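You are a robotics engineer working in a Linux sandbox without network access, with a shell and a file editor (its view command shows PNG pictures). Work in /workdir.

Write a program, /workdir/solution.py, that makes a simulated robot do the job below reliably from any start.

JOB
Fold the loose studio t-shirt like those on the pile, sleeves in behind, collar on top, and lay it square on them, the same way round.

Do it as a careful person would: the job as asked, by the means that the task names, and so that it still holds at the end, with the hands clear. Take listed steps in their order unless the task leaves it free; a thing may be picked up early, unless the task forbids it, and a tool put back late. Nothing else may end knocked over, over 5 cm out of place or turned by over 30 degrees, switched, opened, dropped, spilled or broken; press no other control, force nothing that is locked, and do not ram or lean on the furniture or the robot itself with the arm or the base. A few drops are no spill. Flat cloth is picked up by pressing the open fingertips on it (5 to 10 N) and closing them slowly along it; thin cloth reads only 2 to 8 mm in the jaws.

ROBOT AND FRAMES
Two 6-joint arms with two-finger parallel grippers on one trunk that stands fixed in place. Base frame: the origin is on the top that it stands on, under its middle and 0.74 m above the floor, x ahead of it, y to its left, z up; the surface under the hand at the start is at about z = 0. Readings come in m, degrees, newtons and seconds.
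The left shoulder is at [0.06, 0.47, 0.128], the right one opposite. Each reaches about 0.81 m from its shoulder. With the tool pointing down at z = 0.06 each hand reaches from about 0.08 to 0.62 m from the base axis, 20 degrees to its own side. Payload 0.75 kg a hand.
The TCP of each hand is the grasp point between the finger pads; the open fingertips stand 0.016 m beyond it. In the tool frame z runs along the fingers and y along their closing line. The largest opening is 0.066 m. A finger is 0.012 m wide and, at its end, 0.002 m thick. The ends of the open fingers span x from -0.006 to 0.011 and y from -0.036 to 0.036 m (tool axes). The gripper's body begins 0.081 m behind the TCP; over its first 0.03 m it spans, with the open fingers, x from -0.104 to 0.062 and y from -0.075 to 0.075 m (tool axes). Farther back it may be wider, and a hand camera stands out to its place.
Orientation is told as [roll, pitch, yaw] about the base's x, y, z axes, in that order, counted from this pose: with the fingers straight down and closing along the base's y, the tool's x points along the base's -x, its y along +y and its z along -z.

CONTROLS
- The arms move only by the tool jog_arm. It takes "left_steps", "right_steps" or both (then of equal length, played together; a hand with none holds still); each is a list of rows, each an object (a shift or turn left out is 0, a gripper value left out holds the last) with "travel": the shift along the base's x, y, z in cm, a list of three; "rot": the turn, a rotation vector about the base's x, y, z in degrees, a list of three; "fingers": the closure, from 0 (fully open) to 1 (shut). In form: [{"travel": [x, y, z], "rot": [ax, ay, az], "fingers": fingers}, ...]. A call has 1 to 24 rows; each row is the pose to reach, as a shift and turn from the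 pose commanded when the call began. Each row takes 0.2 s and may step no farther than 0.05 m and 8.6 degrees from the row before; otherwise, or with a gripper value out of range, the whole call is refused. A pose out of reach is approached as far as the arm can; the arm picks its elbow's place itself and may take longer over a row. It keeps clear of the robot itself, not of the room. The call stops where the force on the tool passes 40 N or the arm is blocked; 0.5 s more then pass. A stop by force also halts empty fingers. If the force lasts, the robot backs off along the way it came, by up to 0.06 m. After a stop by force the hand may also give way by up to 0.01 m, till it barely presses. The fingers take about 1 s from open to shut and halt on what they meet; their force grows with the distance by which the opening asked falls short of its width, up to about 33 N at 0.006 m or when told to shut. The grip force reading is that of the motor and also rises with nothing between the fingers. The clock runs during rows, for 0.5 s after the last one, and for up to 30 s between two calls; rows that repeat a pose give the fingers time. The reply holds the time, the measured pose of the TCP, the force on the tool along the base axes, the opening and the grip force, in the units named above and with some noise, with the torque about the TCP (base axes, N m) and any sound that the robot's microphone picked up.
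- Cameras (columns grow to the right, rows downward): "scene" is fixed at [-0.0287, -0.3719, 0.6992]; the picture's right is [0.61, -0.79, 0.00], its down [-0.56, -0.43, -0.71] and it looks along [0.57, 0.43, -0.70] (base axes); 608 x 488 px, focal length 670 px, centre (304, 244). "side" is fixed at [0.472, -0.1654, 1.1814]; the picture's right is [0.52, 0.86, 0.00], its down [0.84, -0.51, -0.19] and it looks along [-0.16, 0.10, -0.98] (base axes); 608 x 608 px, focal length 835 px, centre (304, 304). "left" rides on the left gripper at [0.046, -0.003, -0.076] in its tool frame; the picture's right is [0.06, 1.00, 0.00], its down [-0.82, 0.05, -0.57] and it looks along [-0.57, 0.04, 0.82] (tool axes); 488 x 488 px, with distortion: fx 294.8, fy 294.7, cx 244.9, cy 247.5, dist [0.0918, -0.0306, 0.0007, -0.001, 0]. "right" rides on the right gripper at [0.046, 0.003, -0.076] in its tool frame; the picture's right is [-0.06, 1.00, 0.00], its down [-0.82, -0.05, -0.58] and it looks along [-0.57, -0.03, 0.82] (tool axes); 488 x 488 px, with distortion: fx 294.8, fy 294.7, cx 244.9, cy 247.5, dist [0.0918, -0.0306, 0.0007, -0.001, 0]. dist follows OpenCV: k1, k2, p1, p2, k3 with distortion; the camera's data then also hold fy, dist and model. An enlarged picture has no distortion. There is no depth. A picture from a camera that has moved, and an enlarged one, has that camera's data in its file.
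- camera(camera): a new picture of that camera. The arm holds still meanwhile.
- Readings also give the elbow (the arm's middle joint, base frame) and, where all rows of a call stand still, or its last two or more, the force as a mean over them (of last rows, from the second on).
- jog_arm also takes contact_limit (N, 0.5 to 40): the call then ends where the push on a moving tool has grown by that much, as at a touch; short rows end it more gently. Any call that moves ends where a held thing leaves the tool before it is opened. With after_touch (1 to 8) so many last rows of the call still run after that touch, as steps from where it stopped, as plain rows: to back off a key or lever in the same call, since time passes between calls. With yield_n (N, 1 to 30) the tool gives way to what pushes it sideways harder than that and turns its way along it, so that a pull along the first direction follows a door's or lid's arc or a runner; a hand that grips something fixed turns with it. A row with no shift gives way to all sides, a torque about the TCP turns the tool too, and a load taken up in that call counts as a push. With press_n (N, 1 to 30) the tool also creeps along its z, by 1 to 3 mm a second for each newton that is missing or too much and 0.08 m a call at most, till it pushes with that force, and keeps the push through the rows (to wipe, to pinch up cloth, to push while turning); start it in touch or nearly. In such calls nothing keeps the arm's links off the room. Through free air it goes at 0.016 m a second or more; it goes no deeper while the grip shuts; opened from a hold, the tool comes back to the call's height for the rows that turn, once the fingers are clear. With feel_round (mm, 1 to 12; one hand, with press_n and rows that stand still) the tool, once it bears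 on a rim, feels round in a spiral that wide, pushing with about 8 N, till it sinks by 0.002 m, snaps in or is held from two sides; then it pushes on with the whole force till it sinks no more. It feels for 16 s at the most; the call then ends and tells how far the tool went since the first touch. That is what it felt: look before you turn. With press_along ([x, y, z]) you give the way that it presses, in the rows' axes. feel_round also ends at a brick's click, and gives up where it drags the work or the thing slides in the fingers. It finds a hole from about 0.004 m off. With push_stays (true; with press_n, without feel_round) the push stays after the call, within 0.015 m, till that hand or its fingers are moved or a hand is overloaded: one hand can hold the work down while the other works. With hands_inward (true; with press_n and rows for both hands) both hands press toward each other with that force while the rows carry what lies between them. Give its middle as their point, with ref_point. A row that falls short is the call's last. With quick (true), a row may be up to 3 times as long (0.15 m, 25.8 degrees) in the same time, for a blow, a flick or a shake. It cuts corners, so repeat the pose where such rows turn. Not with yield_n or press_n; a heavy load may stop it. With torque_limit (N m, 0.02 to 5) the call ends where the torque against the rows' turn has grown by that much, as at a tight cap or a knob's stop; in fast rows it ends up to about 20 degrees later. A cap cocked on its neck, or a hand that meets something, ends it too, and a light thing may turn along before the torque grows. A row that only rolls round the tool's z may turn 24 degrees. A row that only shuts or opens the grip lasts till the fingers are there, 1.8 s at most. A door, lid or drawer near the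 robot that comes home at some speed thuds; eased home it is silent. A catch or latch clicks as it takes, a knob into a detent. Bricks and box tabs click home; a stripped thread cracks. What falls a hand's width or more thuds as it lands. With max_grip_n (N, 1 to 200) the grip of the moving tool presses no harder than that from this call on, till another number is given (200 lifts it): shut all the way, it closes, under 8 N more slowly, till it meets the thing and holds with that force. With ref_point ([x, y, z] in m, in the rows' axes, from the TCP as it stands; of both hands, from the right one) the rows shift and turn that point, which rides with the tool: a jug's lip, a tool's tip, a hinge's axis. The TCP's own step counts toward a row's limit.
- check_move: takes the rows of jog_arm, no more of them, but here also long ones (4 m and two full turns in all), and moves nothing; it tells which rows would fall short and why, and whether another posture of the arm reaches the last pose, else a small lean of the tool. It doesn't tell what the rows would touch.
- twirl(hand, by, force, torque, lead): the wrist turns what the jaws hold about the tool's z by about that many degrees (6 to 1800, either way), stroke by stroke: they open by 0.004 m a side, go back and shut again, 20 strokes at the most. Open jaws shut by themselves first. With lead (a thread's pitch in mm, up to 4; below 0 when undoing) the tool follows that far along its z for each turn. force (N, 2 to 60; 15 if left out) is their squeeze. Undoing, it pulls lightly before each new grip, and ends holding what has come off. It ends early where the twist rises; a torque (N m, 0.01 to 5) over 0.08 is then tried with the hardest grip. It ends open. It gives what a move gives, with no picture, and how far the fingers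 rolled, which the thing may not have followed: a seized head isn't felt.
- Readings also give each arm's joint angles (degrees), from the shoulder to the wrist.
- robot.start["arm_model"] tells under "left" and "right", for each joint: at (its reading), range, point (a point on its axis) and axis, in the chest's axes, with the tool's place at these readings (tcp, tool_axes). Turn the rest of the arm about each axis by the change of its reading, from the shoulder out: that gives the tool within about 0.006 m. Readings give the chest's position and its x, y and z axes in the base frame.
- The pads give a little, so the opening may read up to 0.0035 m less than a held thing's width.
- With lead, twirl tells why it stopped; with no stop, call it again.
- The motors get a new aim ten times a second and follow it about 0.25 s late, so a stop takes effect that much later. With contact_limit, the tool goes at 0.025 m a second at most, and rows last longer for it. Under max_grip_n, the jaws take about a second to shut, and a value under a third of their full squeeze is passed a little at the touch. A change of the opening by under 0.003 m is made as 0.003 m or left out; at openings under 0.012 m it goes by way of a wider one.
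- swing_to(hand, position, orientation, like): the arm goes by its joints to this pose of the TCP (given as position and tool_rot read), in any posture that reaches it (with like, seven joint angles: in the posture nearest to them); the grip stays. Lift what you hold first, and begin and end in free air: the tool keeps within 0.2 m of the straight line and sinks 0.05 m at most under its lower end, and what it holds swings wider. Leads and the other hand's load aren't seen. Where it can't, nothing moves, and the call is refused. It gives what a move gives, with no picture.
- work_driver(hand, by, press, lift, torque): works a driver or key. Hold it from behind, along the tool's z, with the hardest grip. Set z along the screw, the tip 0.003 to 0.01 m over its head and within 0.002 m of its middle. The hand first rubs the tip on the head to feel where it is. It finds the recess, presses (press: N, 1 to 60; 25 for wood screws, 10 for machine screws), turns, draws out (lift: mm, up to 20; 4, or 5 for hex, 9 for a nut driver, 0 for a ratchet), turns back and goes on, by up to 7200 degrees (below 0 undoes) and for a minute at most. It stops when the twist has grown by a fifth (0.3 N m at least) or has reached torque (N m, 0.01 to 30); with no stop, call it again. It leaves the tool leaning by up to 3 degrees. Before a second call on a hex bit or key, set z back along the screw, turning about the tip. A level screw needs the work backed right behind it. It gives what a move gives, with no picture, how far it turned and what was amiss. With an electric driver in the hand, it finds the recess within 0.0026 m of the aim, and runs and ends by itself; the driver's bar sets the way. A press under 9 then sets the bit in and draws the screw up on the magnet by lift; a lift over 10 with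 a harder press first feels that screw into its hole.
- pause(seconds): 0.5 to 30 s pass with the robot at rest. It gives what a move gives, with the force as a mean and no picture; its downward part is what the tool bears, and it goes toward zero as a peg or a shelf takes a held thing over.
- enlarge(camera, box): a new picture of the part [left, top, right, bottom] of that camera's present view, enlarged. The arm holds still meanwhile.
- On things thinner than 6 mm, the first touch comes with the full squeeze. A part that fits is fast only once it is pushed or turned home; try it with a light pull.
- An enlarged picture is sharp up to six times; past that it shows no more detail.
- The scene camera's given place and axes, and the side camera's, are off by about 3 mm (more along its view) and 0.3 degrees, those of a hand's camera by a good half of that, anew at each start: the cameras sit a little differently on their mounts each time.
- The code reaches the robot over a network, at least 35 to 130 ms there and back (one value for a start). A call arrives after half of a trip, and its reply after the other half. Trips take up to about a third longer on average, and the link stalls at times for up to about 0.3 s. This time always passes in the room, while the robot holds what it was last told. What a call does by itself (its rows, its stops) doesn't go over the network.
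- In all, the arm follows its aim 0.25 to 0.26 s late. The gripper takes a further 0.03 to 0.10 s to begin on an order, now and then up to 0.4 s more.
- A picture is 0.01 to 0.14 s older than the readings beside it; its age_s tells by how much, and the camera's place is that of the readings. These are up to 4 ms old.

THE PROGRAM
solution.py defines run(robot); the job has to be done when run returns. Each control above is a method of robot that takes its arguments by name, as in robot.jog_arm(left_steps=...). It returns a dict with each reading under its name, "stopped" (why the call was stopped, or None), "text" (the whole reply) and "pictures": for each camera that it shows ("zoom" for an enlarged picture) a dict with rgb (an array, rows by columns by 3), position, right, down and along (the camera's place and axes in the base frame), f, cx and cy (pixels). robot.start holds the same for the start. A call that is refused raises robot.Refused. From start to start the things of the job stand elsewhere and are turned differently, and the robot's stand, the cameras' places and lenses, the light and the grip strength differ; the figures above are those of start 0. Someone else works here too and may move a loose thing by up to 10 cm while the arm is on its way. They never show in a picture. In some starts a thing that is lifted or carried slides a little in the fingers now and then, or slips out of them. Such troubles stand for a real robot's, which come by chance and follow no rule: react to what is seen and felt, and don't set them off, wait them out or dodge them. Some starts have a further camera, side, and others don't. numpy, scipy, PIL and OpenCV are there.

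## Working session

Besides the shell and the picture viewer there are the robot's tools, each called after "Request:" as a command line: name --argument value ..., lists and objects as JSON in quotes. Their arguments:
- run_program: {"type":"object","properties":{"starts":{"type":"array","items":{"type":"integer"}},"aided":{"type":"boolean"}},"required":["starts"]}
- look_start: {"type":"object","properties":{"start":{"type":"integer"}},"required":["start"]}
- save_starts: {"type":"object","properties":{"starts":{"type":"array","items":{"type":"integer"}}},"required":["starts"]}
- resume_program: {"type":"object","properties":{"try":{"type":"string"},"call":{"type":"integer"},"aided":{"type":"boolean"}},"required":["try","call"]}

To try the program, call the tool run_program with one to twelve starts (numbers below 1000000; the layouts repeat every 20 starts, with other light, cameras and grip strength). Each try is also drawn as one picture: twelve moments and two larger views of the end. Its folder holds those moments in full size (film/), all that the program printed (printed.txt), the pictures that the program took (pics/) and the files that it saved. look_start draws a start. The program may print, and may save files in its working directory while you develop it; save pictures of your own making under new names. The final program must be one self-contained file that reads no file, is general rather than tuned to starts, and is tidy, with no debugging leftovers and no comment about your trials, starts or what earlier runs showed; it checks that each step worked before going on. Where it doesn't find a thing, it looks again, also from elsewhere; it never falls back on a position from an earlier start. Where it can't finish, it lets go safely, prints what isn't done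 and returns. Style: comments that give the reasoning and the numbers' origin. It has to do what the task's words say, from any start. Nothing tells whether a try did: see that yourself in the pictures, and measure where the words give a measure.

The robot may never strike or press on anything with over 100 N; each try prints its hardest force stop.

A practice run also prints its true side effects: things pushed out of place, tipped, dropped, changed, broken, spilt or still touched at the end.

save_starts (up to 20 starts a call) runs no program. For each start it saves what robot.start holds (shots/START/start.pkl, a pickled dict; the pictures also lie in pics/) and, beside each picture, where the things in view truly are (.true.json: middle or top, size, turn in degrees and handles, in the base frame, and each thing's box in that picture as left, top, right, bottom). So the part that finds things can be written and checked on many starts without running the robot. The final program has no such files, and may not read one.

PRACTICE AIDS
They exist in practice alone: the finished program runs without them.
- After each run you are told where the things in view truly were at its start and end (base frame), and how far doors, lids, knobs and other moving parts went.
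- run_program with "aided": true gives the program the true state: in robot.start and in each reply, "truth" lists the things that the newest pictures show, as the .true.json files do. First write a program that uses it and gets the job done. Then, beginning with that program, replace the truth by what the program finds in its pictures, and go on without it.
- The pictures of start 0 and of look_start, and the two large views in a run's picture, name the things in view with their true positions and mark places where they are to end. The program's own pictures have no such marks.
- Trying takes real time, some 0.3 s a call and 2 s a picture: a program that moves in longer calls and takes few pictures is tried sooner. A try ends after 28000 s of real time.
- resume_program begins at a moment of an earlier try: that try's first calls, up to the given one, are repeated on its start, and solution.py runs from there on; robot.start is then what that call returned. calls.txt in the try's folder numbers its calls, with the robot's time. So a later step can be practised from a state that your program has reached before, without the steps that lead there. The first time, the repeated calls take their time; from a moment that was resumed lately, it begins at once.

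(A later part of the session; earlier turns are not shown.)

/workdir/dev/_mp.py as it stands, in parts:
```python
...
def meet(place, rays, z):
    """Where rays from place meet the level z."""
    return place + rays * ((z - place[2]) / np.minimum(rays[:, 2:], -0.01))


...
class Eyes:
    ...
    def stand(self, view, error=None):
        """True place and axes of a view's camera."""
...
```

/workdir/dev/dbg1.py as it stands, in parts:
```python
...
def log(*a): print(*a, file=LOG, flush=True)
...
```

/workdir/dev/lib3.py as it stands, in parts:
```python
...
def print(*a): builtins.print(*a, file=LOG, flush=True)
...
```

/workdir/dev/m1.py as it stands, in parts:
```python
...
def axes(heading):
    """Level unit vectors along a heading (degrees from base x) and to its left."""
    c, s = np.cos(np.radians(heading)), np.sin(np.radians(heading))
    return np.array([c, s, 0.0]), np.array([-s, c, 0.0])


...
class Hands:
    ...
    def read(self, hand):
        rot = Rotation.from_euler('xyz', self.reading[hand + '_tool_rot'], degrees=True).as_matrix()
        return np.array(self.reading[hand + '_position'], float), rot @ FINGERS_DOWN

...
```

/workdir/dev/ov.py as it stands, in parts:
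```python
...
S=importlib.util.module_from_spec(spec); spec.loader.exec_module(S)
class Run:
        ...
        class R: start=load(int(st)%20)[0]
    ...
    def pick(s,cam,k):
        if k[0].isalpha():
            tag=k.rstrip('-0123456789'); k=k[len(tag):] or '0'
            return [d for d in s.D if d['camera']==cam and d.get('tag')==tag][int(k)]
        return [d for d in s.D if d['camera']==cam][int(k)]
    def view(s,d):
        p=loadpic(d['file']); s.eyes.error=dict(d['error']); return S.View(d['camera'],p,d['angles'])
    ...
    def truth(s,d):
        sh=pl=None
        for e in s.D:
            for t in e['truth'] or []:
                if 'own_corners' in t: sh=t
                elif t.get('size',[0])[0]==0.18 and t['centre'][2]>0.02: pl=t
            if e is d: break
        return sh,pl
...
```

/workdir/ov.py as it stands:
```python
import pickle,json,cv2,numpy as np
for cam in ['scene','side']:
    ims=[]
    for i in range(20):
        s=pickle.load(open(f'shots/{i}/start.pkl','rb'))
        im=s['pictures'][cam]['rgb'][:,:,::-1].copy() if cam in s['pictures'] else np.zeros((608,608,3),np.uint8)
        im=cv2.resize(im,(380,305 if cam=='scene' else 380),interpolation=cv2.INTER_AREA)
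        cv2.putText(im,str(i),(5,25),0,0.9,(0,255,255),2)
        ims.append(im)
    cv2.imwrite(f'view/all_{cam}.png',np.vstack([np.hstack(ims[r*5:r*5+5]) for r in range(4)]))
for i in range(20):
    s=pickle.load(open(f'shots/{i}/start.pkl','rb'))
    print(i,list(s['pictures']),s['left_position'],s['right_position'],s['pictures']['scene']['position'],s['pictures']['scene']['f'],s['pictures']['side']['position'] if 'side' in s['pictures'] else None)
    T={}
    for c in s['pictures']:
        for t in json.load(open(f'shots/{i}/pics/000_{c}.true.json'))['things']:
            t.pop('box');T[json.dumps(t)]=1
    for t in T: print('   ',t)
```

Request:
run_program --starts '[243,227,250,245,234,255,258,246,232,242,221,233]' --aided true

```text
start 243: the program ran to its end; ended at 120 s after 97 calls; force stops 0; side effects: none; picture: runs/021_start243/film.png
truly, at the start (base frame, m): blue studio t-shirt middle [0.431, -0.099, 0.002], its own corners (two of the hem, then the upper outer ends) [[0.215, 0.037, 0.002], [0.237, -0.264, 0.002], [0.548, -0.321, 0.003], [0.515, 0.138, 0.003]], the middle of its top edge [0.61, -0.085, 0.002], 100% lying open; folded blue t-shirt middle [0.255, 0.233, 0.03], turned -102.0 degrees; folded blue t-shirt middle [0.257, 0.225, 0.01], turned -104.0 degrees
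truly, at the end (base frame, m): blue studio t-shirt middle [0.248, 0.229, 0.053], its own corners (two of the hem, then the upper outer ends) [[0.321, 0.281, 0.046], [0.284, 0.161, 0.044], [0.297, 0.182, 0.042], [0.324, 0.235, 0.042]], the middle of its top edge [0.354, 0.2, 0.043], 33% lying open; folded blue t-shirt middle [0.255, 0.233, 0.03], turned -102.0 degrees; folded blue t-shirt middle [0.257, 0.225, 0.01], turned -104.0 degrees
26 0
pinch 0.0051 0.0051
S 384 148
pinch 0.0062 0.0062
P 201 184
pinch 0.0076
true [-95  74][-98 -78][ 90 -96][88 80] neck [104 -12] top [76] pile [0 0 0 0 0]

start 227: the program ran to its end; ended at 152 s after 121 calls; force stops 0; side effects: none; picture: runs/021_start227/film.png
truly, at the start (base frame, m): blue studio t-shirt middle [0.412, -0.194, 0.002], its own corners (two of the hem, then the upper outer ends) [[0.19, -0.07, 0.002], [0.227, -0.369, 0.002], [0.54, -0.41, 0.003], [0.483, 0.046, 0.003]], the middle of its top edge [0.591, -0.172, 0.002], 100% lying open; folded blue t-shirt middle [0.419, 0.239, 0.03], turned -92.0 degrees; folded blue t-shirt middle [0.425, 0.232, 0.01], turned -95.0 degrees
truly, at the end (base frame, m): blue studio t-shirt middle [0.42, 0.236, 0.053], its own corners (two of the hem, then the upper outer ends) [[0.468, 0.327, 0.041], [0.468, 0.165, 0.049], [0.467, 0.21, 0.046], [0.481, 0.254, 0.042]], the middle of its top edge [0.528, 0.231, 0.027], 34% lying open; folded blue t-shirt middle [0.419, 0.239, 0.03], turned -92.0 degrees; folded blue t-shirt middle [0.425, 0.232, 0.01], turned -95.0 degrees
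26 0
pinch 0.0025 0.0
pinch 0.0025 0.0047
S 380 178
pinch 0.0074 0.0067
P 201 198
pinch 0.0078
true [91 99][-85  76][-82 -91][108 -80] neck [109  -4] top [79] pile [0 0 0 0 0]

start 250: the program ran to its end; ended at 130 s after 99 calls; force stops 0; side effects: none; picture: runs/021_start250/film.png
truly, at the start (base frame, m): blue studio t-shirt middle [0.42, -0.146, 0.002], its own corners (two of the hem, then the upper outer ends) [[0.193, -0.032, 0.002], [0.242, -0.328, 0.002], [0.557, -0.357, 0.003], [0.481, 0.097, 0.003]], the middle of its top edge [0.597, -0.116, 0.002], 100% lying open; folded blue t-shirt middle [0.24, 0.257, 0.03], turned -55.0 degrees; folded blue t-shirt middle [0.247, 0.251, 0.01], turned -58.0 degrees
truly, at the end (base frame, m): blue studio t-shirt middle [0.224, 0.279, 0.05], its own corners (two of the hem, then the upper outer ends) [[0.267, 0.385, 0.036], [0.329, 0.256, 0.048], [0.26, 0.317, 0.046], [0.27, 0.296, 0.051]], the middle of its top edge [0.31, 0.334, 0.041], 31% lying open; folded blue t-shirt middle [0.24, 0.257, 0.03], turned -55.0 degrees; folded blue t-shirt middle [0.247, 0.251, 0.01], turned -58.0 degrees
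26 0
pinch 0.0043 0.0043
S 386 161
pinch 0.0066 0.0079
P 191 190
pinch 0.0083
true [ 87 109][-74 117][-98 -45][ 50 -90] neck [102  23] top [76] pile [0 0 0 0 0]

start 245: the program ran to its end; ended at 118 s after 97 calls; force stops 0; side effects: none; picture: runs/021_start245/film.png
truly, at the start (base frame, m): blue studio t-shirt middle [0.42, -0.084, 0.002], its own corners (two of the hem, then the upper outer ends) [[0.2, 0.045, 0.002], [0.232, -0.255, 0.002], [0.544, -0.302, 0.003], [0.496, 0.156, 0.003]], the middle of its top edge [0.599, -0.065, 0.002], 100% lying open; folded blue t-shirt middle [0.248, 0.261, 0.03], turned -86.0 degrees; folded blue t-shirt middle [0.255, 0.255, 0.01], turned -89.0 degrees
truly, at the end (base frame, m): blue studio t-shirt middle [0.235, 0.278, 0.053], its own corners (two of the hem, then the upper outer ends) [[0.302, 0.331, 0.045], [0.287, 0.23, 0.047], [0.281, 0.3, 0.047], [0.296, 0.233, 0.052]], the middle of its top edge [0.338, 0.258, 0.042], 29% lying open; folded blue t-shirt middle [0.248, 0.261, 0.03], turned -86.0 degrees; folded blue t-shirt middle [0.255, 0.255, 0.01], turned -89.0 degrees
26 9
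pinch 0.0036 0.0028
S 381 155
pinch 0.0064 0.0064
P 207 171
NOTE 78.0 stopped in row 3 (left hand): the held thing left the tool; the commanded pose i []
pinch 0.0084
true [-81 114][-120  -40][ 86 -75][99 71] neck [90 -9] top [72] pile [0 0 0 0 0]

start 234: the program ran to its end; ended at 127 s after 99 calls; force stops 0; side effects: none; picture: runs/021_start234/film.png
truly, at the start (base frame, m): blue studio t-shirt middle [0.392, -0.082, 0.002], its own corners (two of the hem, then the upper outer ends) [[0.174, 0.05, 0.002], [0.201, -0.25, 0.002], [0.513, -0.302, 0.003], [0.471, 0.157, 0.003]], the middle of its top edge [0.571, -0.065, 0.002], 100% lying open; folded blue t-shirt middle [0.196, 0.229, 0.03], turned -86.0 degrees; folded blue t-shirt middle [0.203, 0.223, 0.01], turned -89.0 degrees
truly, at the end (base frame, m): blue studio t-shirt middle [0.184, 0.244, 0.052], its own corners (two of the hem, then the upper outer ends) [[0.24, 0.298, 0.048], [0.239, 0.208, 0.045], [0.218, 0.26, 0.049], [0.261, 0.229, 0.047]], the middle of its top edge [0.296, 0.242, 0.043], 31% lying open; folded blue t-shirt middle [0.196, 0.229, 0.03], turned -86.0 degrees; folded blue t-shirt middle [0.203, 0.223, 0.01], turned -89.0 degrees
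26 9
pinch 0.0053 0.0037
S 385 156
pinch 0.0077 0.0074
P 203 181
pinch 0.0084
true [94 72][-99  92][-106  -57][ 94 -77] neck [101   6] top [74] pile [0 0 0 0 0]

start 255: the program ran to its end; ended at 144 s after 114 calls; force stops 0; side effects: none; picture: runs/021_start255/film.png
truly, at the start (base frame, m): blue studio t-shirt middle [0.349, -0.095, 0.002], its own corners (two of the hem, then the upper outer ends) [[0.143, 0.054, 0.002], [0.145, -0.247, 0.002], [0.452, -0.324, 0.003], [0.448, 0.136, 0.003]], the middle of its top edge [0.529, -0.093, 0.002], 100% lying open; folded blue t-shirt middle [0.355, 0.353, 0.03], turned -117.0 degrees; folded blue t-shirt middle [0.352, 0.344, 0.01], turned -119.0 degrees
truly, at the end (base frame, m): blue studio t-shirt middle [0.333, 0.345, 0.051], its own corners (two of the hem, then the upper outer ends) [[0.412, 0.401, 0.054], [0.304, 0.258, 0.036], [0.337, 0.249, 0.014], [0.391, 0.327, 0.042]], the middle of its top edge [0.418, 0.296, 0.042], 35% lying open; folded blue t-shirt middle [0.355, 0.353, 0.03], turned -117.0 degrees; folded blue t-shirt middle [0.352, 0.344, 0.01], turned -119.0 degrees
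26 9
pinch 0.0053 0.0041
S 382 157
pinch 0.0056 0.0048
S 369 155
pinch 0.0065 0.0048
P 235 185
pinch 0.0077
true [-104   72][-108  -91][  77 -118][58 83] neck [ 82 -22] top [82] pile [0 0 0 0 0]

start 258: the program ran to its end; ended at 123 s after 97 calls; force stops 0; side effects: none; picture: runs/021_start258/film.png
truly, at the start (base frame, m): blue studio t-shirt middle [0.457, -0.147, 0.002], its own corners (two of the hem, then the upper outer ends) [[0.243, -0.009, 0.002], [0.262, -0.31, 0.002], [0.572, -0.37, 0.003], [0.543, 0.089, 0.003]], the middle of its top edge [0.637, -0.135, 0.002], 100% lying open; folded blue t-shirt middle [0.277, 0.237, 0.03], turned -95.0 degrees; folded blue t-shirt middle [0.282, 0.23, 0.01], turned -97.0 degrees
truly, at the end (base frame, m): blue studio t-shirt middle [0.274, 0.245, 0.053], its own corners (two of the hem, then the upper outer ends) [[0.341, 0.278, 0.045], [0.33, 0.185, 0.046], [0.32, 0.268, 0.047], [0.346, 0.242, 0.042]], the middle of its top edge [0.381, 0.217, 0.041], 30% lying open; folded blue t-shirt middle [0.277, 0.237, 0.03], turned -95.0 degrees; folded blue t-shirt middle [0.282, 0.23, 0.01], turned -97.0 degrees
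36 0
pinch 0.0044 0.0033
S 383 160
pinch 0.0074 0.007
P 202 181
pinch 0.0085
true [-80  92][-97 -67][117 -62][81 92] neck [105 -11] top [74] pile [0 0 0 0 0]

start 246: the program ran to its end; ended at 130 s after 99 calls; force stops 0; side effects: none; picture: runs/021_start246/film.png
truly, at the start (base frame, m): blue studio t-shirt middle [0.32, -0.099, 0.002], its own corners (two of the hem, then the upper outer ends) [[0.107, 0.04, 0.002], [0.124, -0.261, 0.003], [0.434, -0.323, 0.003], [0.407, 0.137, 0.003]], the middle of its top edge [0.5, -0.088, 0.002], 100% lying open; folded blue t-shirt middle [0.148, 0.265, 0.03], turned -81.0 degrees; folded blue t-shirt middle [0.155, 0.263, 0.01], turned -84.0 degrees
truly, at the end (base frame, m): blue studio t-shirt middle [0.158, 0.275, 0.055], its own corners (two of the hem, then the upper outer ends) [[0.211, 0.333, 0.048], [0.22, 0.24, 0.044], [0.191, 0.252, 0.049], [0.228, 0.251, 0.058]], the middle of its top edge [0.254, 0.263, 0.022], 26% lying open; folded blue t-shirt middle [0.148, 0.265, 0.03], turned -81.0 degrees; folded blue t-shirt middle [0.155, 0.263, 0.01], turned -84.0 degrees
36 0
pinch 0.0057 0.0043
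S 382 149
pinch 0.0085 0.0078
P 192 164
pinch 0.0091
true [-51 100][-89 -46][101 -92][98 77] neck [104 -19] top [85] pile [0 0 0 0 0]

start 232: the program ran to its end; ended at 119 s after 97 calls; force stops 0; side effects: none; picture: runs/021_start232/film.png
truly, at the start (base frame, m): blue studio t-shirt middle [0.37, -0.194, 0.002], its own corners (two of the hem, then the upper outer ends) [[0.149, -0.068, 0.002], [0.183, -0.368, 0.002], [0.496, -0.411, 0.003], [0.444, 0.046, 0.003]], the middle of its top edge [0.549, -0.174, 0.002], 100% lying open; folded blue t-shirt middle [0.264, 0.213, 0.03], turned -59.0 degrees; folded blue t-shirt middle [0.271, 0.21, 0.01], turned -62.0 degrees
truly, at the end (base frame, m): blue studio t-shirt middle [0.262, 0.216, 0.053], its own corners (two of the hem, then the upper outer ends) [[0.306, 0.312, 0.056], [0.345, 0.207, 0.047], [0.297, 0.251, 0.046], [0.3, 0.239, 0.05]], the middle of its top edge [0.349, 0.274, 0.042], 31% lying open; folded blue t-shirt middle [0.264, 0.213, 0.03], turned -59.0 degrees; folded blue t-shirt middle [0.271, 0.21, 0.01], turned -62.0 degrees
36 0
pinch 0.0042 0.0051
S 383 171
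pinch 0.0078 0.007
P 191 193
pinch 0.0112
true [92 93][-78  85][-91 -81][ 97 -86] neck [104   9] top [72] pile [0 0 0 0 0]

start 242: the program ran to its end; ended at 125 s after 99 calls; force stops 0; side effects: none; picture: runs/021_start242/film.png
truly, at the start (base frame, m): blue studio t-shirt middle [0.302, -0.11, 0.002], its own corners (two of the hem, then the upper outer ends) [[0.106, 0.053, 0.002], [0.088, -0.248, 0.002], [0.388, -0.346, 0.003], [0.417, 0.113, 0.003]], the middle of its top edge [0.482, -0.121, 0.002], 100% lying open; folded blue t-shirt middle [0.308, 0.332, 0.03], turned -111.0 degrees; folded blue t-shirt middle [0.307, 0.323, 0.01], turned -113.0 degrees
truly, at the end (base frame, m): blue studio t-shirt middle [0.292, 0.333, 0.055], its own corners (two of the hem, then the upper outer ends) [[0.372, 0.385, 0.05], [0.294, 0.251, 0.045], [0.315, 0.257, 0.045], [0.34, 0.316, 0.042]], the middle of its top edge [0.387, 0.304, 0.042], 32% lying open; folded blue t-shirt middle [0.308, 0.332, 0.03], turned -111.0 degrees; folded blue t-shirt middle [0.307, 0.323, 0.01], turned -113.0 degrees
20 15
pinch 0.0032 0.0032
S 377 169
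pinch 0.007 0.0062
P 203 191
pinch 0.0084
true [-92  90][-98 -89][  73 -104][74 97] neck [84  2] top [83] pile [0 0 0 0 0]

start 221: the program ran to its end; ended at 127 s after 99 calls; force stops 0; side effects: none; picture: runs/021_start221/film.png
truly, at the start (base frame, m): blue studio t-shirt middle [0.427, -0.1, 0.002], its own corners (two of the hem, then the upper outer ends) [[0.212, 0.036, 0.002], [0.233, -0.264, 0.003], [0.544, -0.322, 0.003], [0.512, 0.137, 0.003]], the middle of its top edge [0.607, -0.087, 0.002], 100% lying open; folded blue t-shirt middle [0.249, 0.219, 0.03], turned -107.0 degrees; folded blue t-shirt middle [0.249, 0.21, 0.01], turned -110.0 degrees
truly, at the end (base frame, m): blue studio t-shirt middle [0.242, 0.215, 0.053], its own corners (two of the hem, then the upper outer ends) [[0.321, 0.253, 0.052], [0.258, 0.116, 0.042], [0.262, 0.133, 0.045], [0.302, 0.186, 0.042]], the middle of its top edge [0.334, 0.185, 0.042], 31% lying open; folded blue t-shirt middle [0.249, 0.219, 0.03], turned -107.0 degrees; folded blue t-shirt middle [0.249, 0.21, 0.01], turned -110.0 degrees
20 15
pinch 0.005 0.0043
S 376 143
pinch 0.0073 0.0075
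P 204 170
pinch 0.0083
true [-89  80][-95 -59][  85 -104][90 83] neck [91 -8] top [87] pile [0 0 0 0 0]

start 233: the program ran to its end; ended at 126 s after 99 calls; force stops 0; side effects: none; picture: runs/021_start233/film.png
truly, at the start (base frame, m): blue studio t-shirt middle [0.398, -0.153, 0.002], its own corners (two of the hem, then the upper outer ends) [[0.187, -0.01, 0.002], [0.199, -0.311, 0.002], [0.507, -0.379, 0.003], [0.49, 0.081, 0.003]], the middle of its top edge [0.578, -0.146, 0.002], 100% lying open; folded blue t-shirt middle [0.223, 0.242, 0.03], turned -113.0 degrees; folded blue t-shirt middle [0.222, 0.233, 0.01], turned -116.0 degrees
truly, at the end (base frame, m): blue studio t-shirt middle [0.201, 0.24, 0.051], its own corners (two of the hem, then the upper outer ends) [[0.294, 0.254, 0.044], [0.217, 0.146, 0.044], [0.239, 0.195, 0.046], [0.25, 0.21, 0.051]], the middle of its top edge [0.298, 0.197, 0.042], 33% lying open; folded blue t-shirt middle [0.223, 0.242, 0.03], turned -113.0 degrees; folded blue t-shirt middle [0.222, 0.233, 0.01], turned -116.0 degrees
20 15
pinch 0.0032 0.0046
S 385 162
pinch 0.007 0.0054
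P 194 186
pinch 0.0051
true [-88  90][-124  -73][  53 -111][73 93] neck [ 87 -12] top [76] pile [0 0 0 0 0]
```

```bash
cd /workdir/dev && python3 ov.py 021 243,227,250,245,234,255,258,246,232,242,221,233 0.15 right:packet-1:0.34,-0.05,0.02 left:-1:P 2>/dev/null
```

```text
(no output)
```

View /workdir/view/m.png

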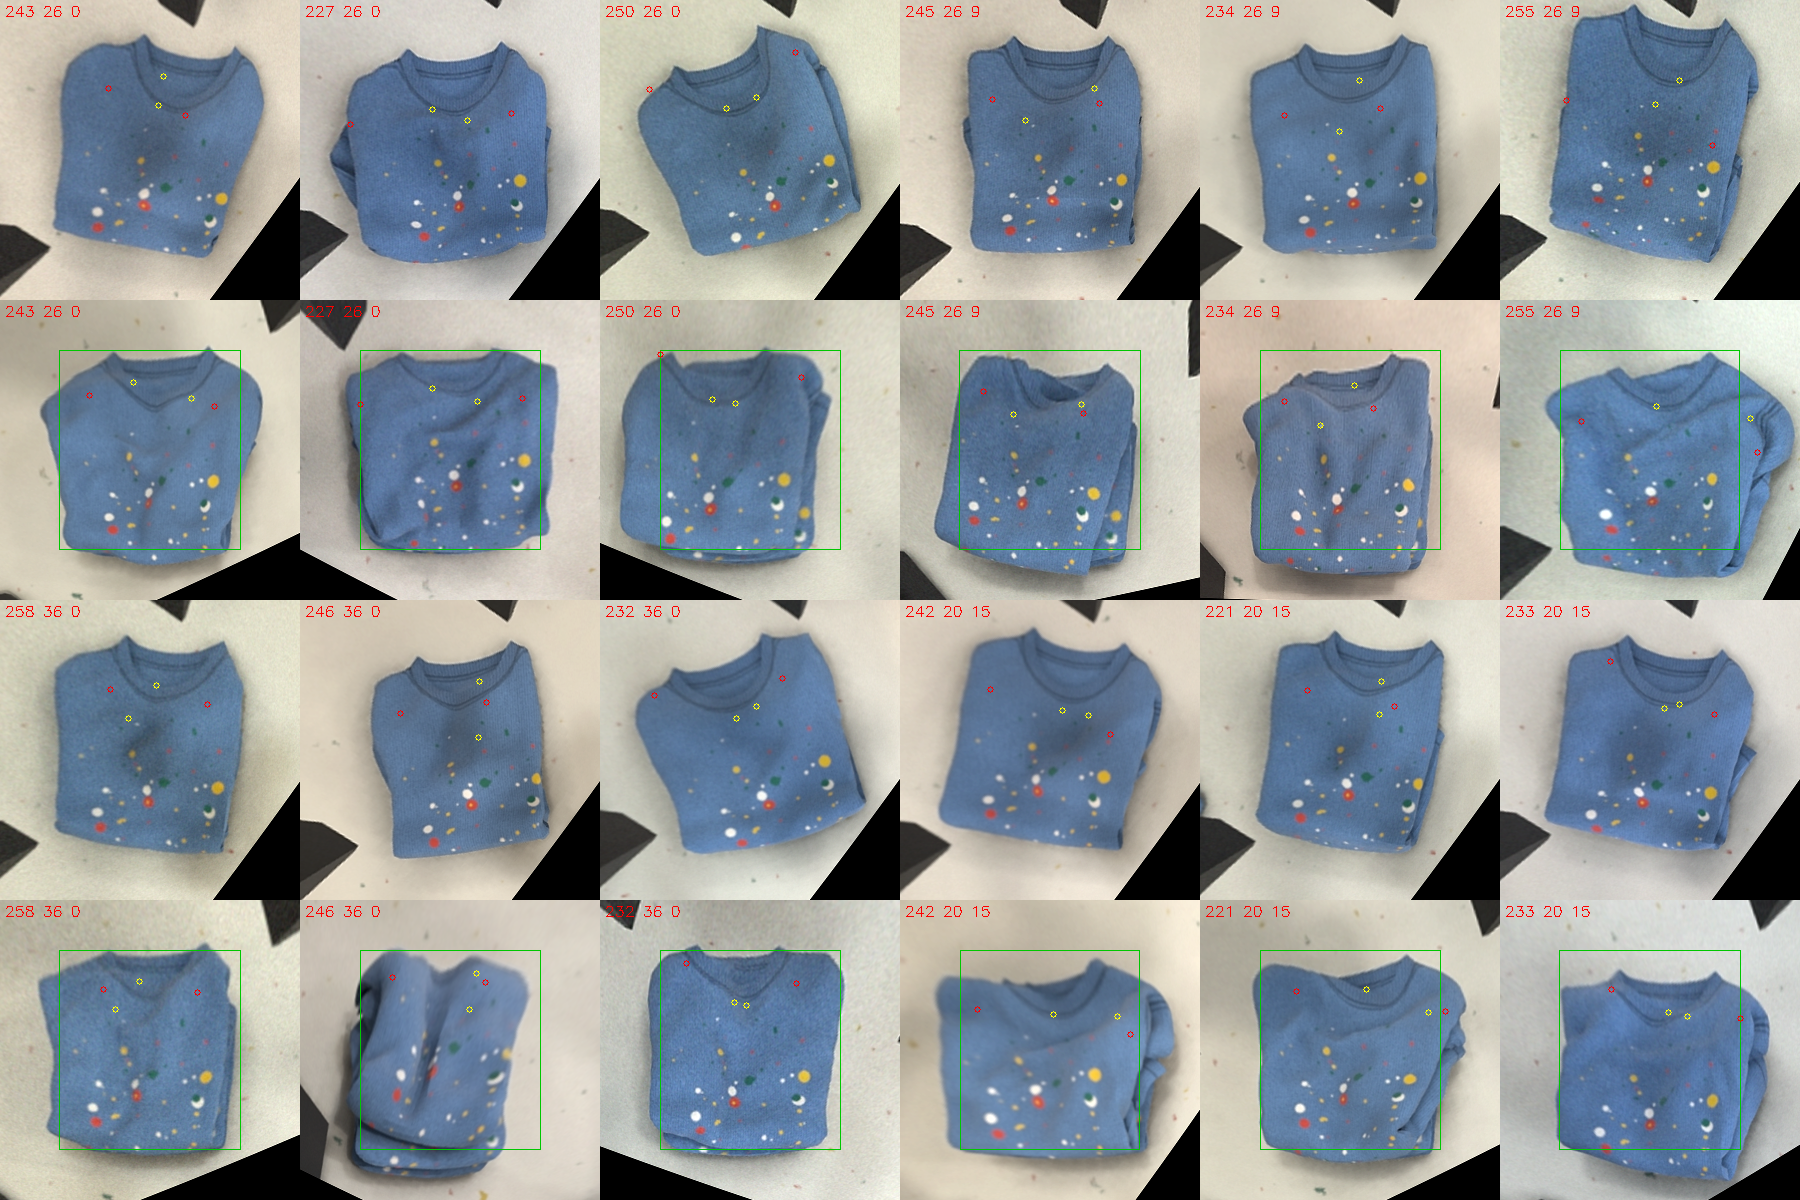

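```bash
cd /workdir/dev && cat > st.py <<'E'
# widths of strip / packet / final from the outline, in the true frame
from ov import *
def pts(R,d,z,c,u,lim):
    v=R.view(d); pl,fr=R.eyes.stand(v); P=S.meet(pl,v.edge@fr.T,z)-c; w=np.array([-u[1],u[0],0]); Q=np.c_[P@u,P@w]
    return Q[(abs(Q[:,0])<lim)&(abs(Q[:,1])<0.135)]
def side(Q,a,b,s):
    m=Q[(Q[:,0]>a)&(Q[:,0]<b)&(Q[:,1]*s>0.03)]; return int(1000*np.median(m[:,1])) if len(m) else 0
import re
for f in sorted(glob.glob(f'/workdir/runs/{sys.argv[1]}_start*')):
    st=f.split('start')[-1]; R=Run(sys.argv[1],st); L=open(f+'/log.txt').read(); out=st+' '+L.split('\n')[0][:14].ljust(14)
    M=re.findall(r'\((\d+) (-?\d+)\) (-?[\d.]+) L (\d+) W (\d+) top (\d+) box (.*) own (.*) neck \[ *(-?\d+) +(-?\d+)\]',L)
    try:
        m=[x for x in M if int(x[3])>300 and int(x[4])<300][0]; c=np.array([int(m[0]),int(m[1]),0])/1000; u=S.axes(float(m[2]))[0]
        Q=pts(R,R.pick('right','strip0'),0.007,c,u,0.22)
        out+=' S '+' '.join('%d/%d'%(side(Q,a,a+0.05,1),side(Q,a,a+0.05,-1)) for a in (-0.18,-0.03,0.11))+' nk %3s top %s'%(m[9],m[5])
        m=[x for x in M if int(x[3])<300][0]; c=np.array([int(m[0]),int(m[1]),0])/1000; u=S.axes(float(m[2]))[0]
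        Q=pts(R,R.pick('right','packet0'),0.014,c,u,0.14); own=np.array(re.findall(r'-?\d+',m[7]),int)
        out+=' | P L%s '%m[3]+' '.join('%d/%d'%(side(Q,a,a+0.04,1),side(Q,a,a+0.04,-1)) for a in (-0.075,-0.02,0.035))+' nk %s %3s hem %d %d top %s'%(m[8],m[9],own[0],own[2],m[5])
        d=R.pick('left','inspect-1'); sh,pl=R.truth(d); c=np.array([*pl['centre'][:2],0]); u=S.axes((pl['yaw']+180)%180-90)[0]
        Q=pts(R,d,0.05,c,u,0.14); out+=' | F %d..%d %d..%d'%(*(1000*np.r_[Q[:,0].min(),Q[:,0].max(),Q[:,1].min(),Q[:,1].max()]),)
    except IndexError: pass
    print(out)
E
python3 st.py 021; grep -h "^pile" ../runs/021*/log.txt | sed 's/.*err//' | tr '\n' ' '; grep -h "tips" ../runs/021*/log.txt | awk 'NF<8' | tr -s ' ' | tr '\n' ' '
```

```text
221 20 15          S 68/-77 64/-79 64/-72 nk  -8 top 28 | P L204 81/-84 82/-88 86/-81 nk 108 -10 hem 46 44 top 46 | F -110..93 -113..98
227 26 0           S 90/-91 85/-94 85/-82 nk  -4 top 24 | P L201 96/-96 116/-100 99/-101 nk 104 -13 hem 37 37 top 45 | F -102..101 -107..103
232 36 0           S 88/-83 87/-89 87/-82 nk  -1 top 21 | P L191 93/-93 96/-93 103/-96 nk 98   0 hem 78 57 top 41 | F -103..105 -94..101
233 20 15          S 81/-84 80/-85 79/-73 nk -10 top 28 | P L194 89/-90 91/-98 94/-93 nk 98  -6 hem 74 41 top 44 | F -127..79 -117..96
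234 26 9           S 78/-83 75/-82 75/-72 nk  -5 top 25 | P L203 86/-88 89/-90 94/-91 nk 106  -8 hem 39 42 top 47 | F -121..95 -81..106
242 20 15          S 87/-86 86/-87 86/-78 nk   2 top 23 | P L203 92/-90 92/-96 94/-101 nk 105   2 hem 34 17 top 46 | F -106..93 -121..115
243 26 0           S 75/-74 73/-80 75/-70 nk -15 top 24 | P L201 82/-87 90/-92 98/-100 nk 105 -18 hem 48 39 top 44 | F -112..103 -110..108
245 26 9           S 78/-78 77/-83 77/-72 nk -10 top 24 | P L207 82/-79 87/-87 87/-85 nk 108  -6 hem 48 45 top 43 | F -121..98 -85..116
246 36 0           S 77/-82 73/-75 69/-72 nk -16 top 28 | P L192 77/-78 82/-81 84/-83 nk 110 -15 hem 50 50 top 49 | F -123..105 -78..90
250 26 0           S 81/-83 81/-85 80/-73 nk -12 top 24 | P L191 91/-88 96/-96 102/-91 nk 98  -3 hem 87 76 top 47 | F -110..103 -81..130
255 26 9           S 79/-79 78/-83 81/-76 nk  -8 top 23 | P L235 91/-93 93/-86 95/-90 nk 119  -4 hem 20 0 top 45 | F -126..97 -132..105
258 36 0           S 80/-81 79/-84 80/-72 nk -11 top 25 | P L202 86/-87 89/-93 97/-91 nk 104 -18 hem 55 49 top 45 | F -102..105 -85..111
 [-6 -2] -0.2  [-6 -2] -0.3  [-3  1] -0.5  [-4  1] 0.1  [-5  2] 0.0  [-4  6] -0.4  [-3  7] -0.1  [-7 -3] -0.5  [-7 -3] -0.4  [-8 -2] -0.8  [-6 -1] -0.5  [-7  2] -0.2  [-8  1] -0.2  [-6 -2] 0.3  [-6 -1] 0.1  [-2 -3] -1.0  [-2 -1] -0.7  [7 5] -1.3  [8 5] -2.1  [-3 11] -0.2  [-4 11] -0.0  [-8 -1] 0.2  [-9 -1] 0.2  [-3  3] -0.3  [-3  4] -0.6  tips [0 0 2] [1 3 7]  tips [ 0 -4 1]  tips [ 1 -2 7]  tips [ 0 -2 -1]  tips [ 3 -2 3]  tips [-1 -3 1]  tips [-1 -5 -1]  tips [-2 -2 3]  tips [1 0 1] [5 3 3]  tips [ 0 -5 0]  tips [-4 -4 4]  tips [ 2 -2 -1]  tips [-3 -3 1]  tips [ 0 -2 4] 
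```

```bash
cd /workdir/dev && python3 - <<'E'
from ov import *
R=Run('021','243'); sh,pl=R.truth(R.D[-1]); print(sh); print(pl)
E
python3 ov.py 021 243,227,245,234,258,246,232,242,221,233,250,255 0.15 left:lay_on_pile0:R 2>/dev/null
```

```text
{'name': 'blue studio t-shirt', 'centre': [0.248, 0.229, 0.053], 'corners': [[0.177, 0.325, 0.054], [0.143, 0.177, 0.055], [0.323, 0.12, 0.044], [0.358, 0.293, 0.036]], 'top_z': 0.076, 'own_corners': [[0.321, 0.281, 0.046], [0.284, 0.161, 0.044], [0.297, 0.182, 0.042], [0.324, 0.235, 0.042]], 'lies_open': 0.33, 'neck': [0.354, 0.2, 0.043]}
{'name': 'folded blue t-shirt', 'centre': [0.255, 0.233, 0.03], 'size': [0.18, 0.199, 0.02], 'yaw': -102.0, 'tilt': 0, 'foot_top_z': [0.02, 0.041]}
```

View /workdir/view/m.png

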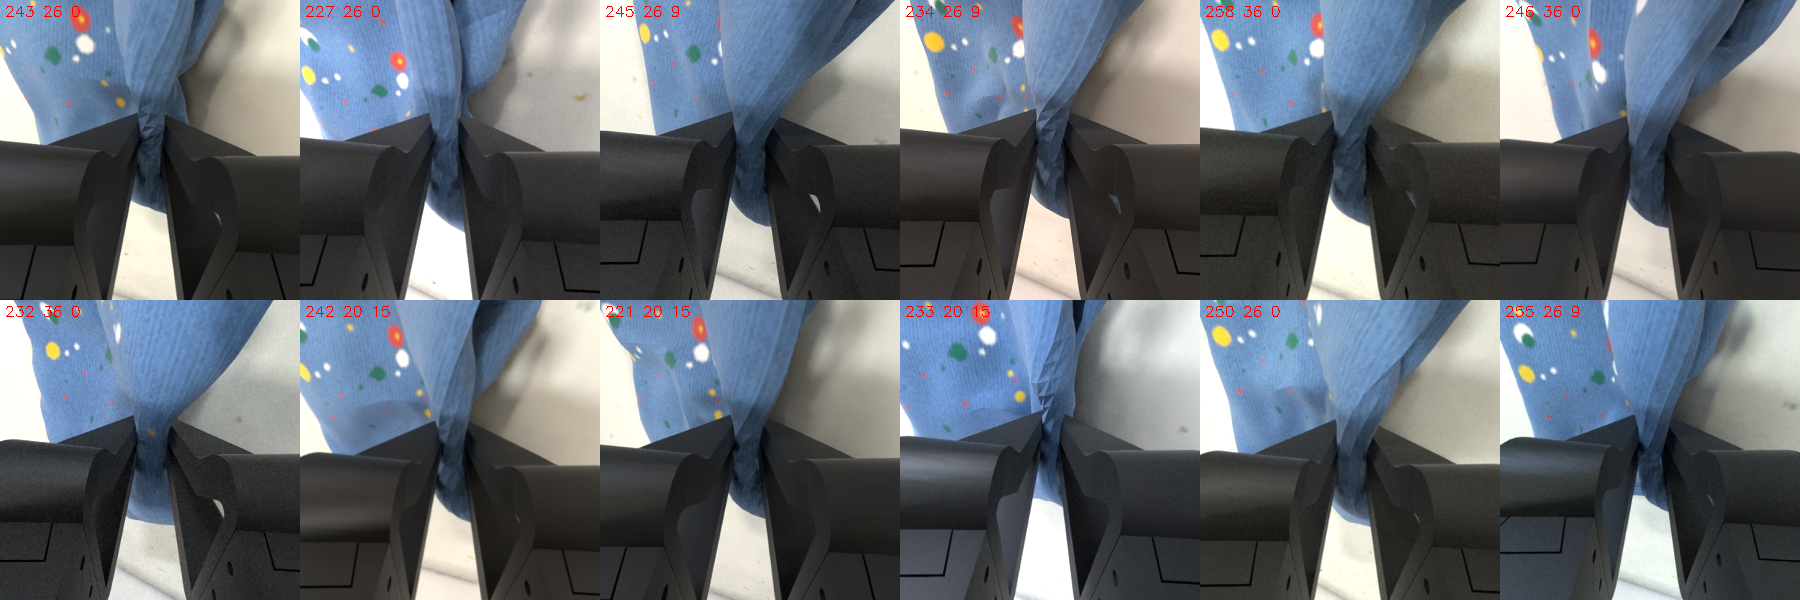

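```bash
cd /workdir/dev && for s in 243 221 242 255 258; do echo $s; grep "^probe" ../runs/021_start$s/log.txt | sed 's/pile moved.*top/top/' | tr -s ' ' | cut -c1-170; done; N=260 PER=7 python3 ov.py 021 243,221,242,255,233,258,232 0.2 right:probe0:P right:probe2:P right:probe4:P right:inspect0:P 2>/dev/null
```

```text
243
probe hand [ -8 -145 111] top 146 box [ 36 -83][ -92 -138][ -58 -246][ 121 -194] own [ 45 -129][ 52 -153][ 52 -131][ 76 -145] neck [ 105 -144]
probe hand [ -7 -59 118] top 154 box [45 0][-89 -44][ -71 -161][ 104 -144] own [ 49 -47][ 46 -98][ 54 -83][ 74 -70] neck [ 99 -72]
probe hand [ -6 -19 134] top 170 box [46 39][-88 -5][ -86 -129][ 96 -111] own [ 46 -10][ 46 -91][ 53 -71][ 73 -34] neck [ 91 -38]
probe hand [ -6 22 140] top 176 box [50 78][-87 38][-96 -81][ 89 -92] own [46 29][ 43 -66][ 53 -41][70 -1] neck [ 90 -11]
probe hand [-6 50 59] top 96 box [-83 70][-96 -76][ 91 -94][ 48 105] own [52 59][ 43 -64][ 52 -41][66 15] neck [96 -9]
221
probe hand [ -6 -139 113] top 149 box [ -84 -116][ -65 -229][ 115 -175][ 64 -81] own [ 49 -129][ 51 -153][ 38 -145][ 70 -143] neck [ 107 -146]
probe hand [ -9 -65 119] top 156 box [-83 -36][ -77 -152][ 105 -134][63 -7] own [ 45 -56][ 47 -101][ 38 -93][ 65 -86] neck [ 99 -74]
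probe hand [-10 -25 134] top 172 box [-83 3][ -82 -122][ 94 -116][63 33] own [ 45 -17][ 42 -94][ 38 -87][ 61 -53] neck [ 89 -39]
probe hand [ -9 15 139] top 177 box [-79 47][-88 -78][ 84 -102][63 71] own [45 22][ 38 -95][ 38 -79][ 60 -19] neck [ 89 -10]
probe hand [-8 45 58] top 95 box [-85 69][-94 -61][ 85 -104][72 87] own [52 50][ 39 -96][ 37 -77][ 60 -15] neck [90 -8]
242
probe hand [ -9 -136 113] top 149 box [ -90 -108][ -65 -249][ 102 -208][ 52 -69] own [ 34 -120][ 33 -187][ 42 -162][ 42 -146] neck [ 81 -123]
probe hand [ -9 -53 120] top 157 box [-89 -20][ -82 -169][ 90 -145][53 13] own [ 34 -37][ 23 -119][ 38 -99][ 39 -74] neck [ 86 -52]
probe hand [-11 -14 133] top 169 box [-85 19][ -91 -140][ 76 -123][51 49] own [33 2][ 16 -100][ 34 -99][ 34 -44] neck [ 81 -28]
probe hand [-11 27 139] top 176 box [-76 67][-96 -98][ 58 -118][55 79] own [34 41][ 15 -82][ 32 -68][36 -9] neck [77 1]
probe hand [-9 56 59] top 96 box [-83 87][-94 -88][ 74 -103][ 65 101] own [36 70][ 16 -80][ 33 -67][36 -2] neck [82 3]
255
probe hand [ -7 -141 114] top 152 box [ -92 -110][ -95 -238][ 105 -210][ 48 -73] own [ 22 -126][ 14 -198][ 38 -133][ 58 -147] neck [ 87 -116]
probe hand [-10 -64 118] top 156 box [-87 -24][-106 -160][ 81 -174][105 -90] own [ 22 -53][ 4 -136][ 41 -95][ 58 -95] neck [ 82 -88]
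probe hand [-11 -24 133] top 171 box [-86 16][-106 -128][ 70 -157][37 24] own [ 21 -12][ 3 -110][ 41 -94][ 50 -50] neck [ 77 -62]
probe hand [-11 16 135] top 173 box [-84 55][-112 -94][ 61 -138][114 -58] own [20 28][ -1 -107][ 35 -100][ 43 -10] neck [ 81 -20]
probe hand [-11 47 58] top 95 box [-92 79][-107 -90][ 76 -119][54 80] own [21 59][ -1 -107][ 32 -102][44 -8] neck [ 82 -21]
258
probe hand [ -4 -135 112] top 153 box [ 71 -82][ -73 -104][ -82 -215][ 123 -167] own [ 60 -130][ 60 -168][ 36 -137][ 70 -143] neck [ 109 -148]
probe hand [ -4 -68 119] top 161 box [ 69 -13][-79 -45][ -81 -149][118 -96] own [ 59 -61][ 58 -103][ 35 -70][ 69 -75] neck [106 -75]
probe hand [ -4 -29 135] top 176 box [71 23][-79 -7][ -84 -124][114 -81] own [ 58 -25][ 57 -88][ 35 -36][ 66 -43] neck [ 97 -43]
probe hand [ -4 11 140] top 182 box [74 61][-76 36][-89 -78][116 -56] own [60 13][ 58 -49][37 5][68 -6] neck [100 -11]
probe hand [-3 43 58] top 100 box [67 94][-73 74][-97 -67][119 -59] own [59 43][ 56 -47][40 36][66 10] neck [101 -9]
```

View /workdir/view/m.png

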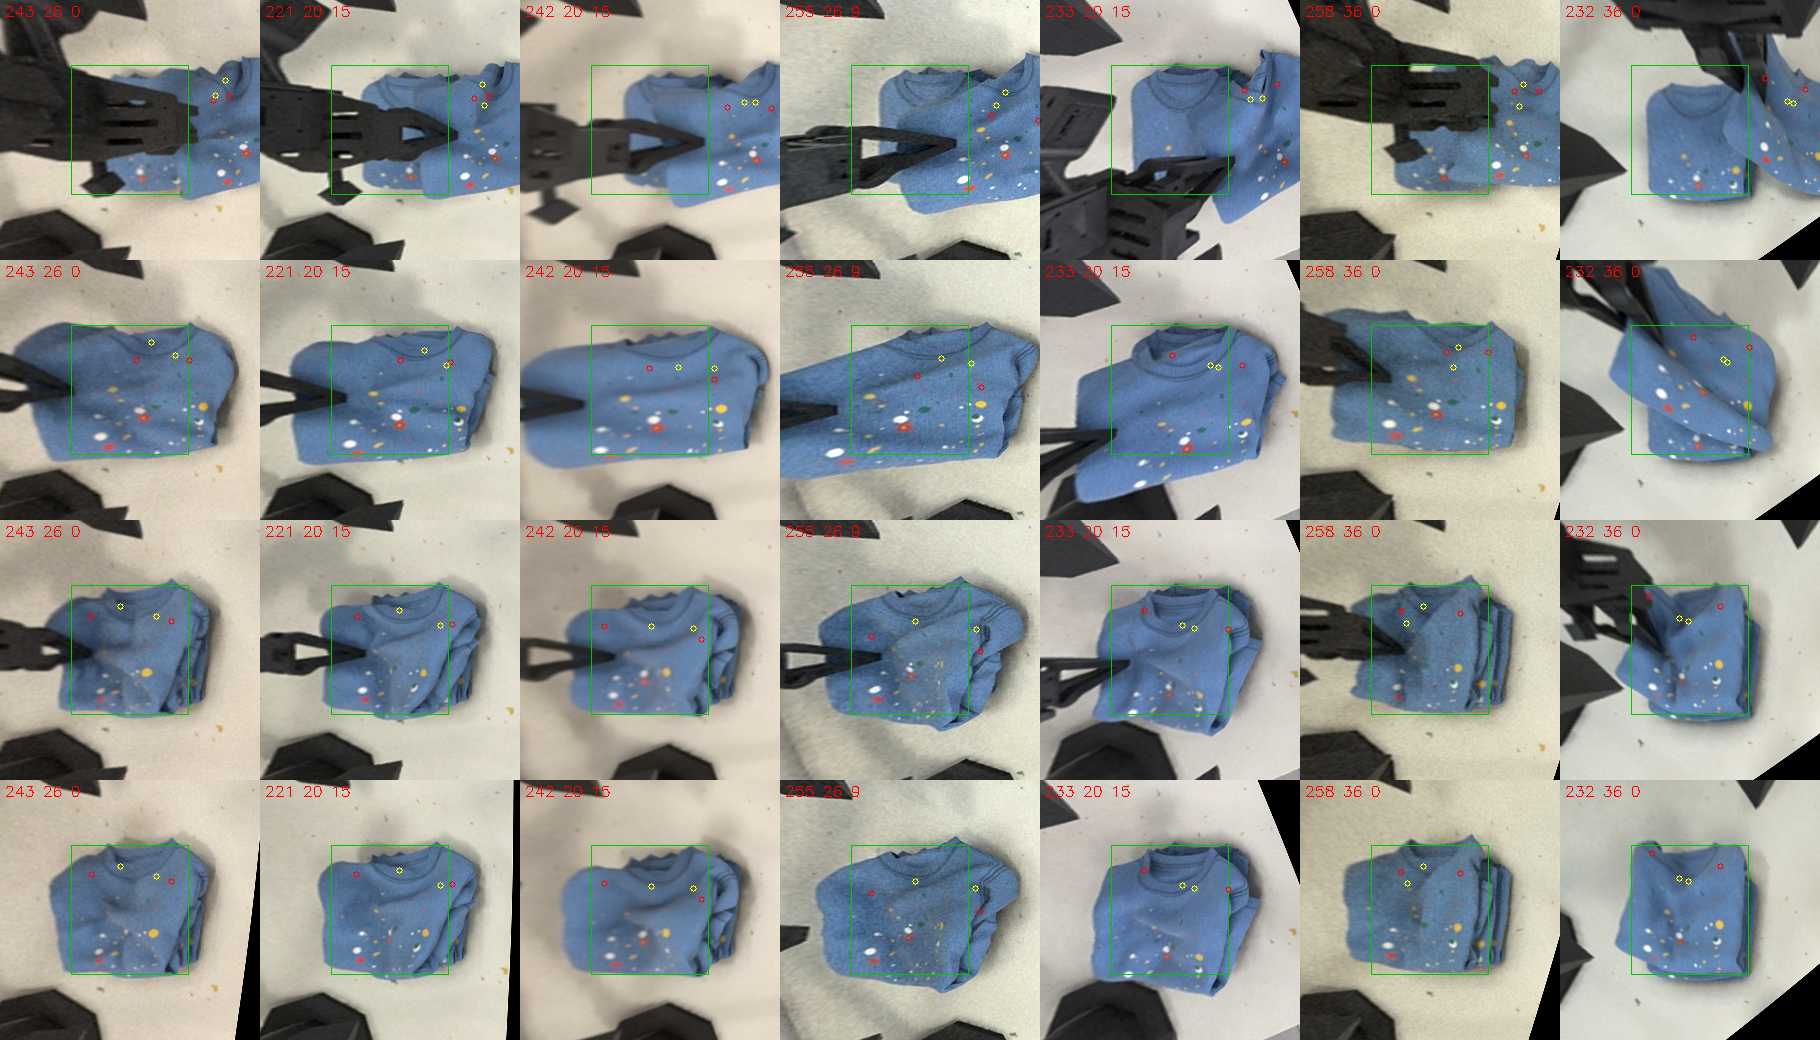

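```bash
cd /workdir/dev && python3 - <<'E'
from ov import *
for st in '243 221 242 255 233 258 232 250 245 234 227 246'.split():
    R=Run('021',st); out=st
    for k in (0,1):
        sh,pl=R.truth(R.pick('right','probe%d'%k)); u,v=S.axes((pl['yaw']+180)%180-90)
        C=np.array(sh['corners']); C=C[np.argsort(-C@v)]; 
        out+='  left corners z '+str((C[:2][np.argsort(C[:2]@u)][:,2]*1000).astype(int))+' right '+str((C[2:][np.argsort(C[2:]@u)][:,2]*1000).astype(int))+' own z '+str((np.array(sh['own_corners'])[:,2]*1000).astype(int))+' neck %d'%(sh['neck'][2]*1000)
    print(out)
E
```

```text
243  left corners z [106 114] right [18  7] own z [98 15 39 61] neck 45  left corners z [115 121] right [36 10] own z [105  21  46  67] neck 42
221  left corners z [106 100] right [33  3] own z [104  15  28  42] neck 48  left corners z [112 105] right [38 10] own z [110  19  34  48] neck 50
242  left corners z [ 99 111] right [ 8 10] own z [119   8  16  46] neck 37  left corners z [103 117] right [18 11] own z [127  10  25  54] neck 45
255  left corners z [111  77] right [29 18] own z [120   6  17  30] neck 22  left corners z [117  14] right [32 19] own z [124   8  18  41] neck 26
233  left corners z [115 112] right [16 13] own z [76  4 24 42] neck 59  left corners z [114 117] right [22 24] own z [78  4 35 55] neck 52
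258  left corners z [109 115] right [16 16] own z [99 14 89 64] neck 50  left corners z [138 122] right [22 17] own z [106  18  96  71] neck 55
232  left corners z [115 114] right [23 16] own z [113  12  67  63] neck 73  left corners z [123 122] right [21 19] own z [121  19  77  72] neck 86
250  left corners z [128  99] right [17 28] own z [104  10  74  55] neck 67  left corners z [132 107] right [22 27] own z [112  13  82  65] neck 75
245  left corners z [142 113] right [19 18] own z [116  24 102  40] neck 58  left corners z [140 111] right [29 19] own z [115  26  98  43] neck 54
234  left corners z [118 108] right [16  1] own z [116  23  67  51] neck 59  left corners z [122 112] right [23  4] own z [121  31  74  58] neck 61
227  left corners z [ 90 114] right [35  5] own z [98  8 30 59] neck 32  left corners z [ 99 124] right [34  7] own z [107  10  38  67] neck 37
246  left corners z [142 104] right [20 23] own z [108  29  47  50] neck 59  left corners z [150 110] right [32 26] own z [115  31  49  58] neck 60
```

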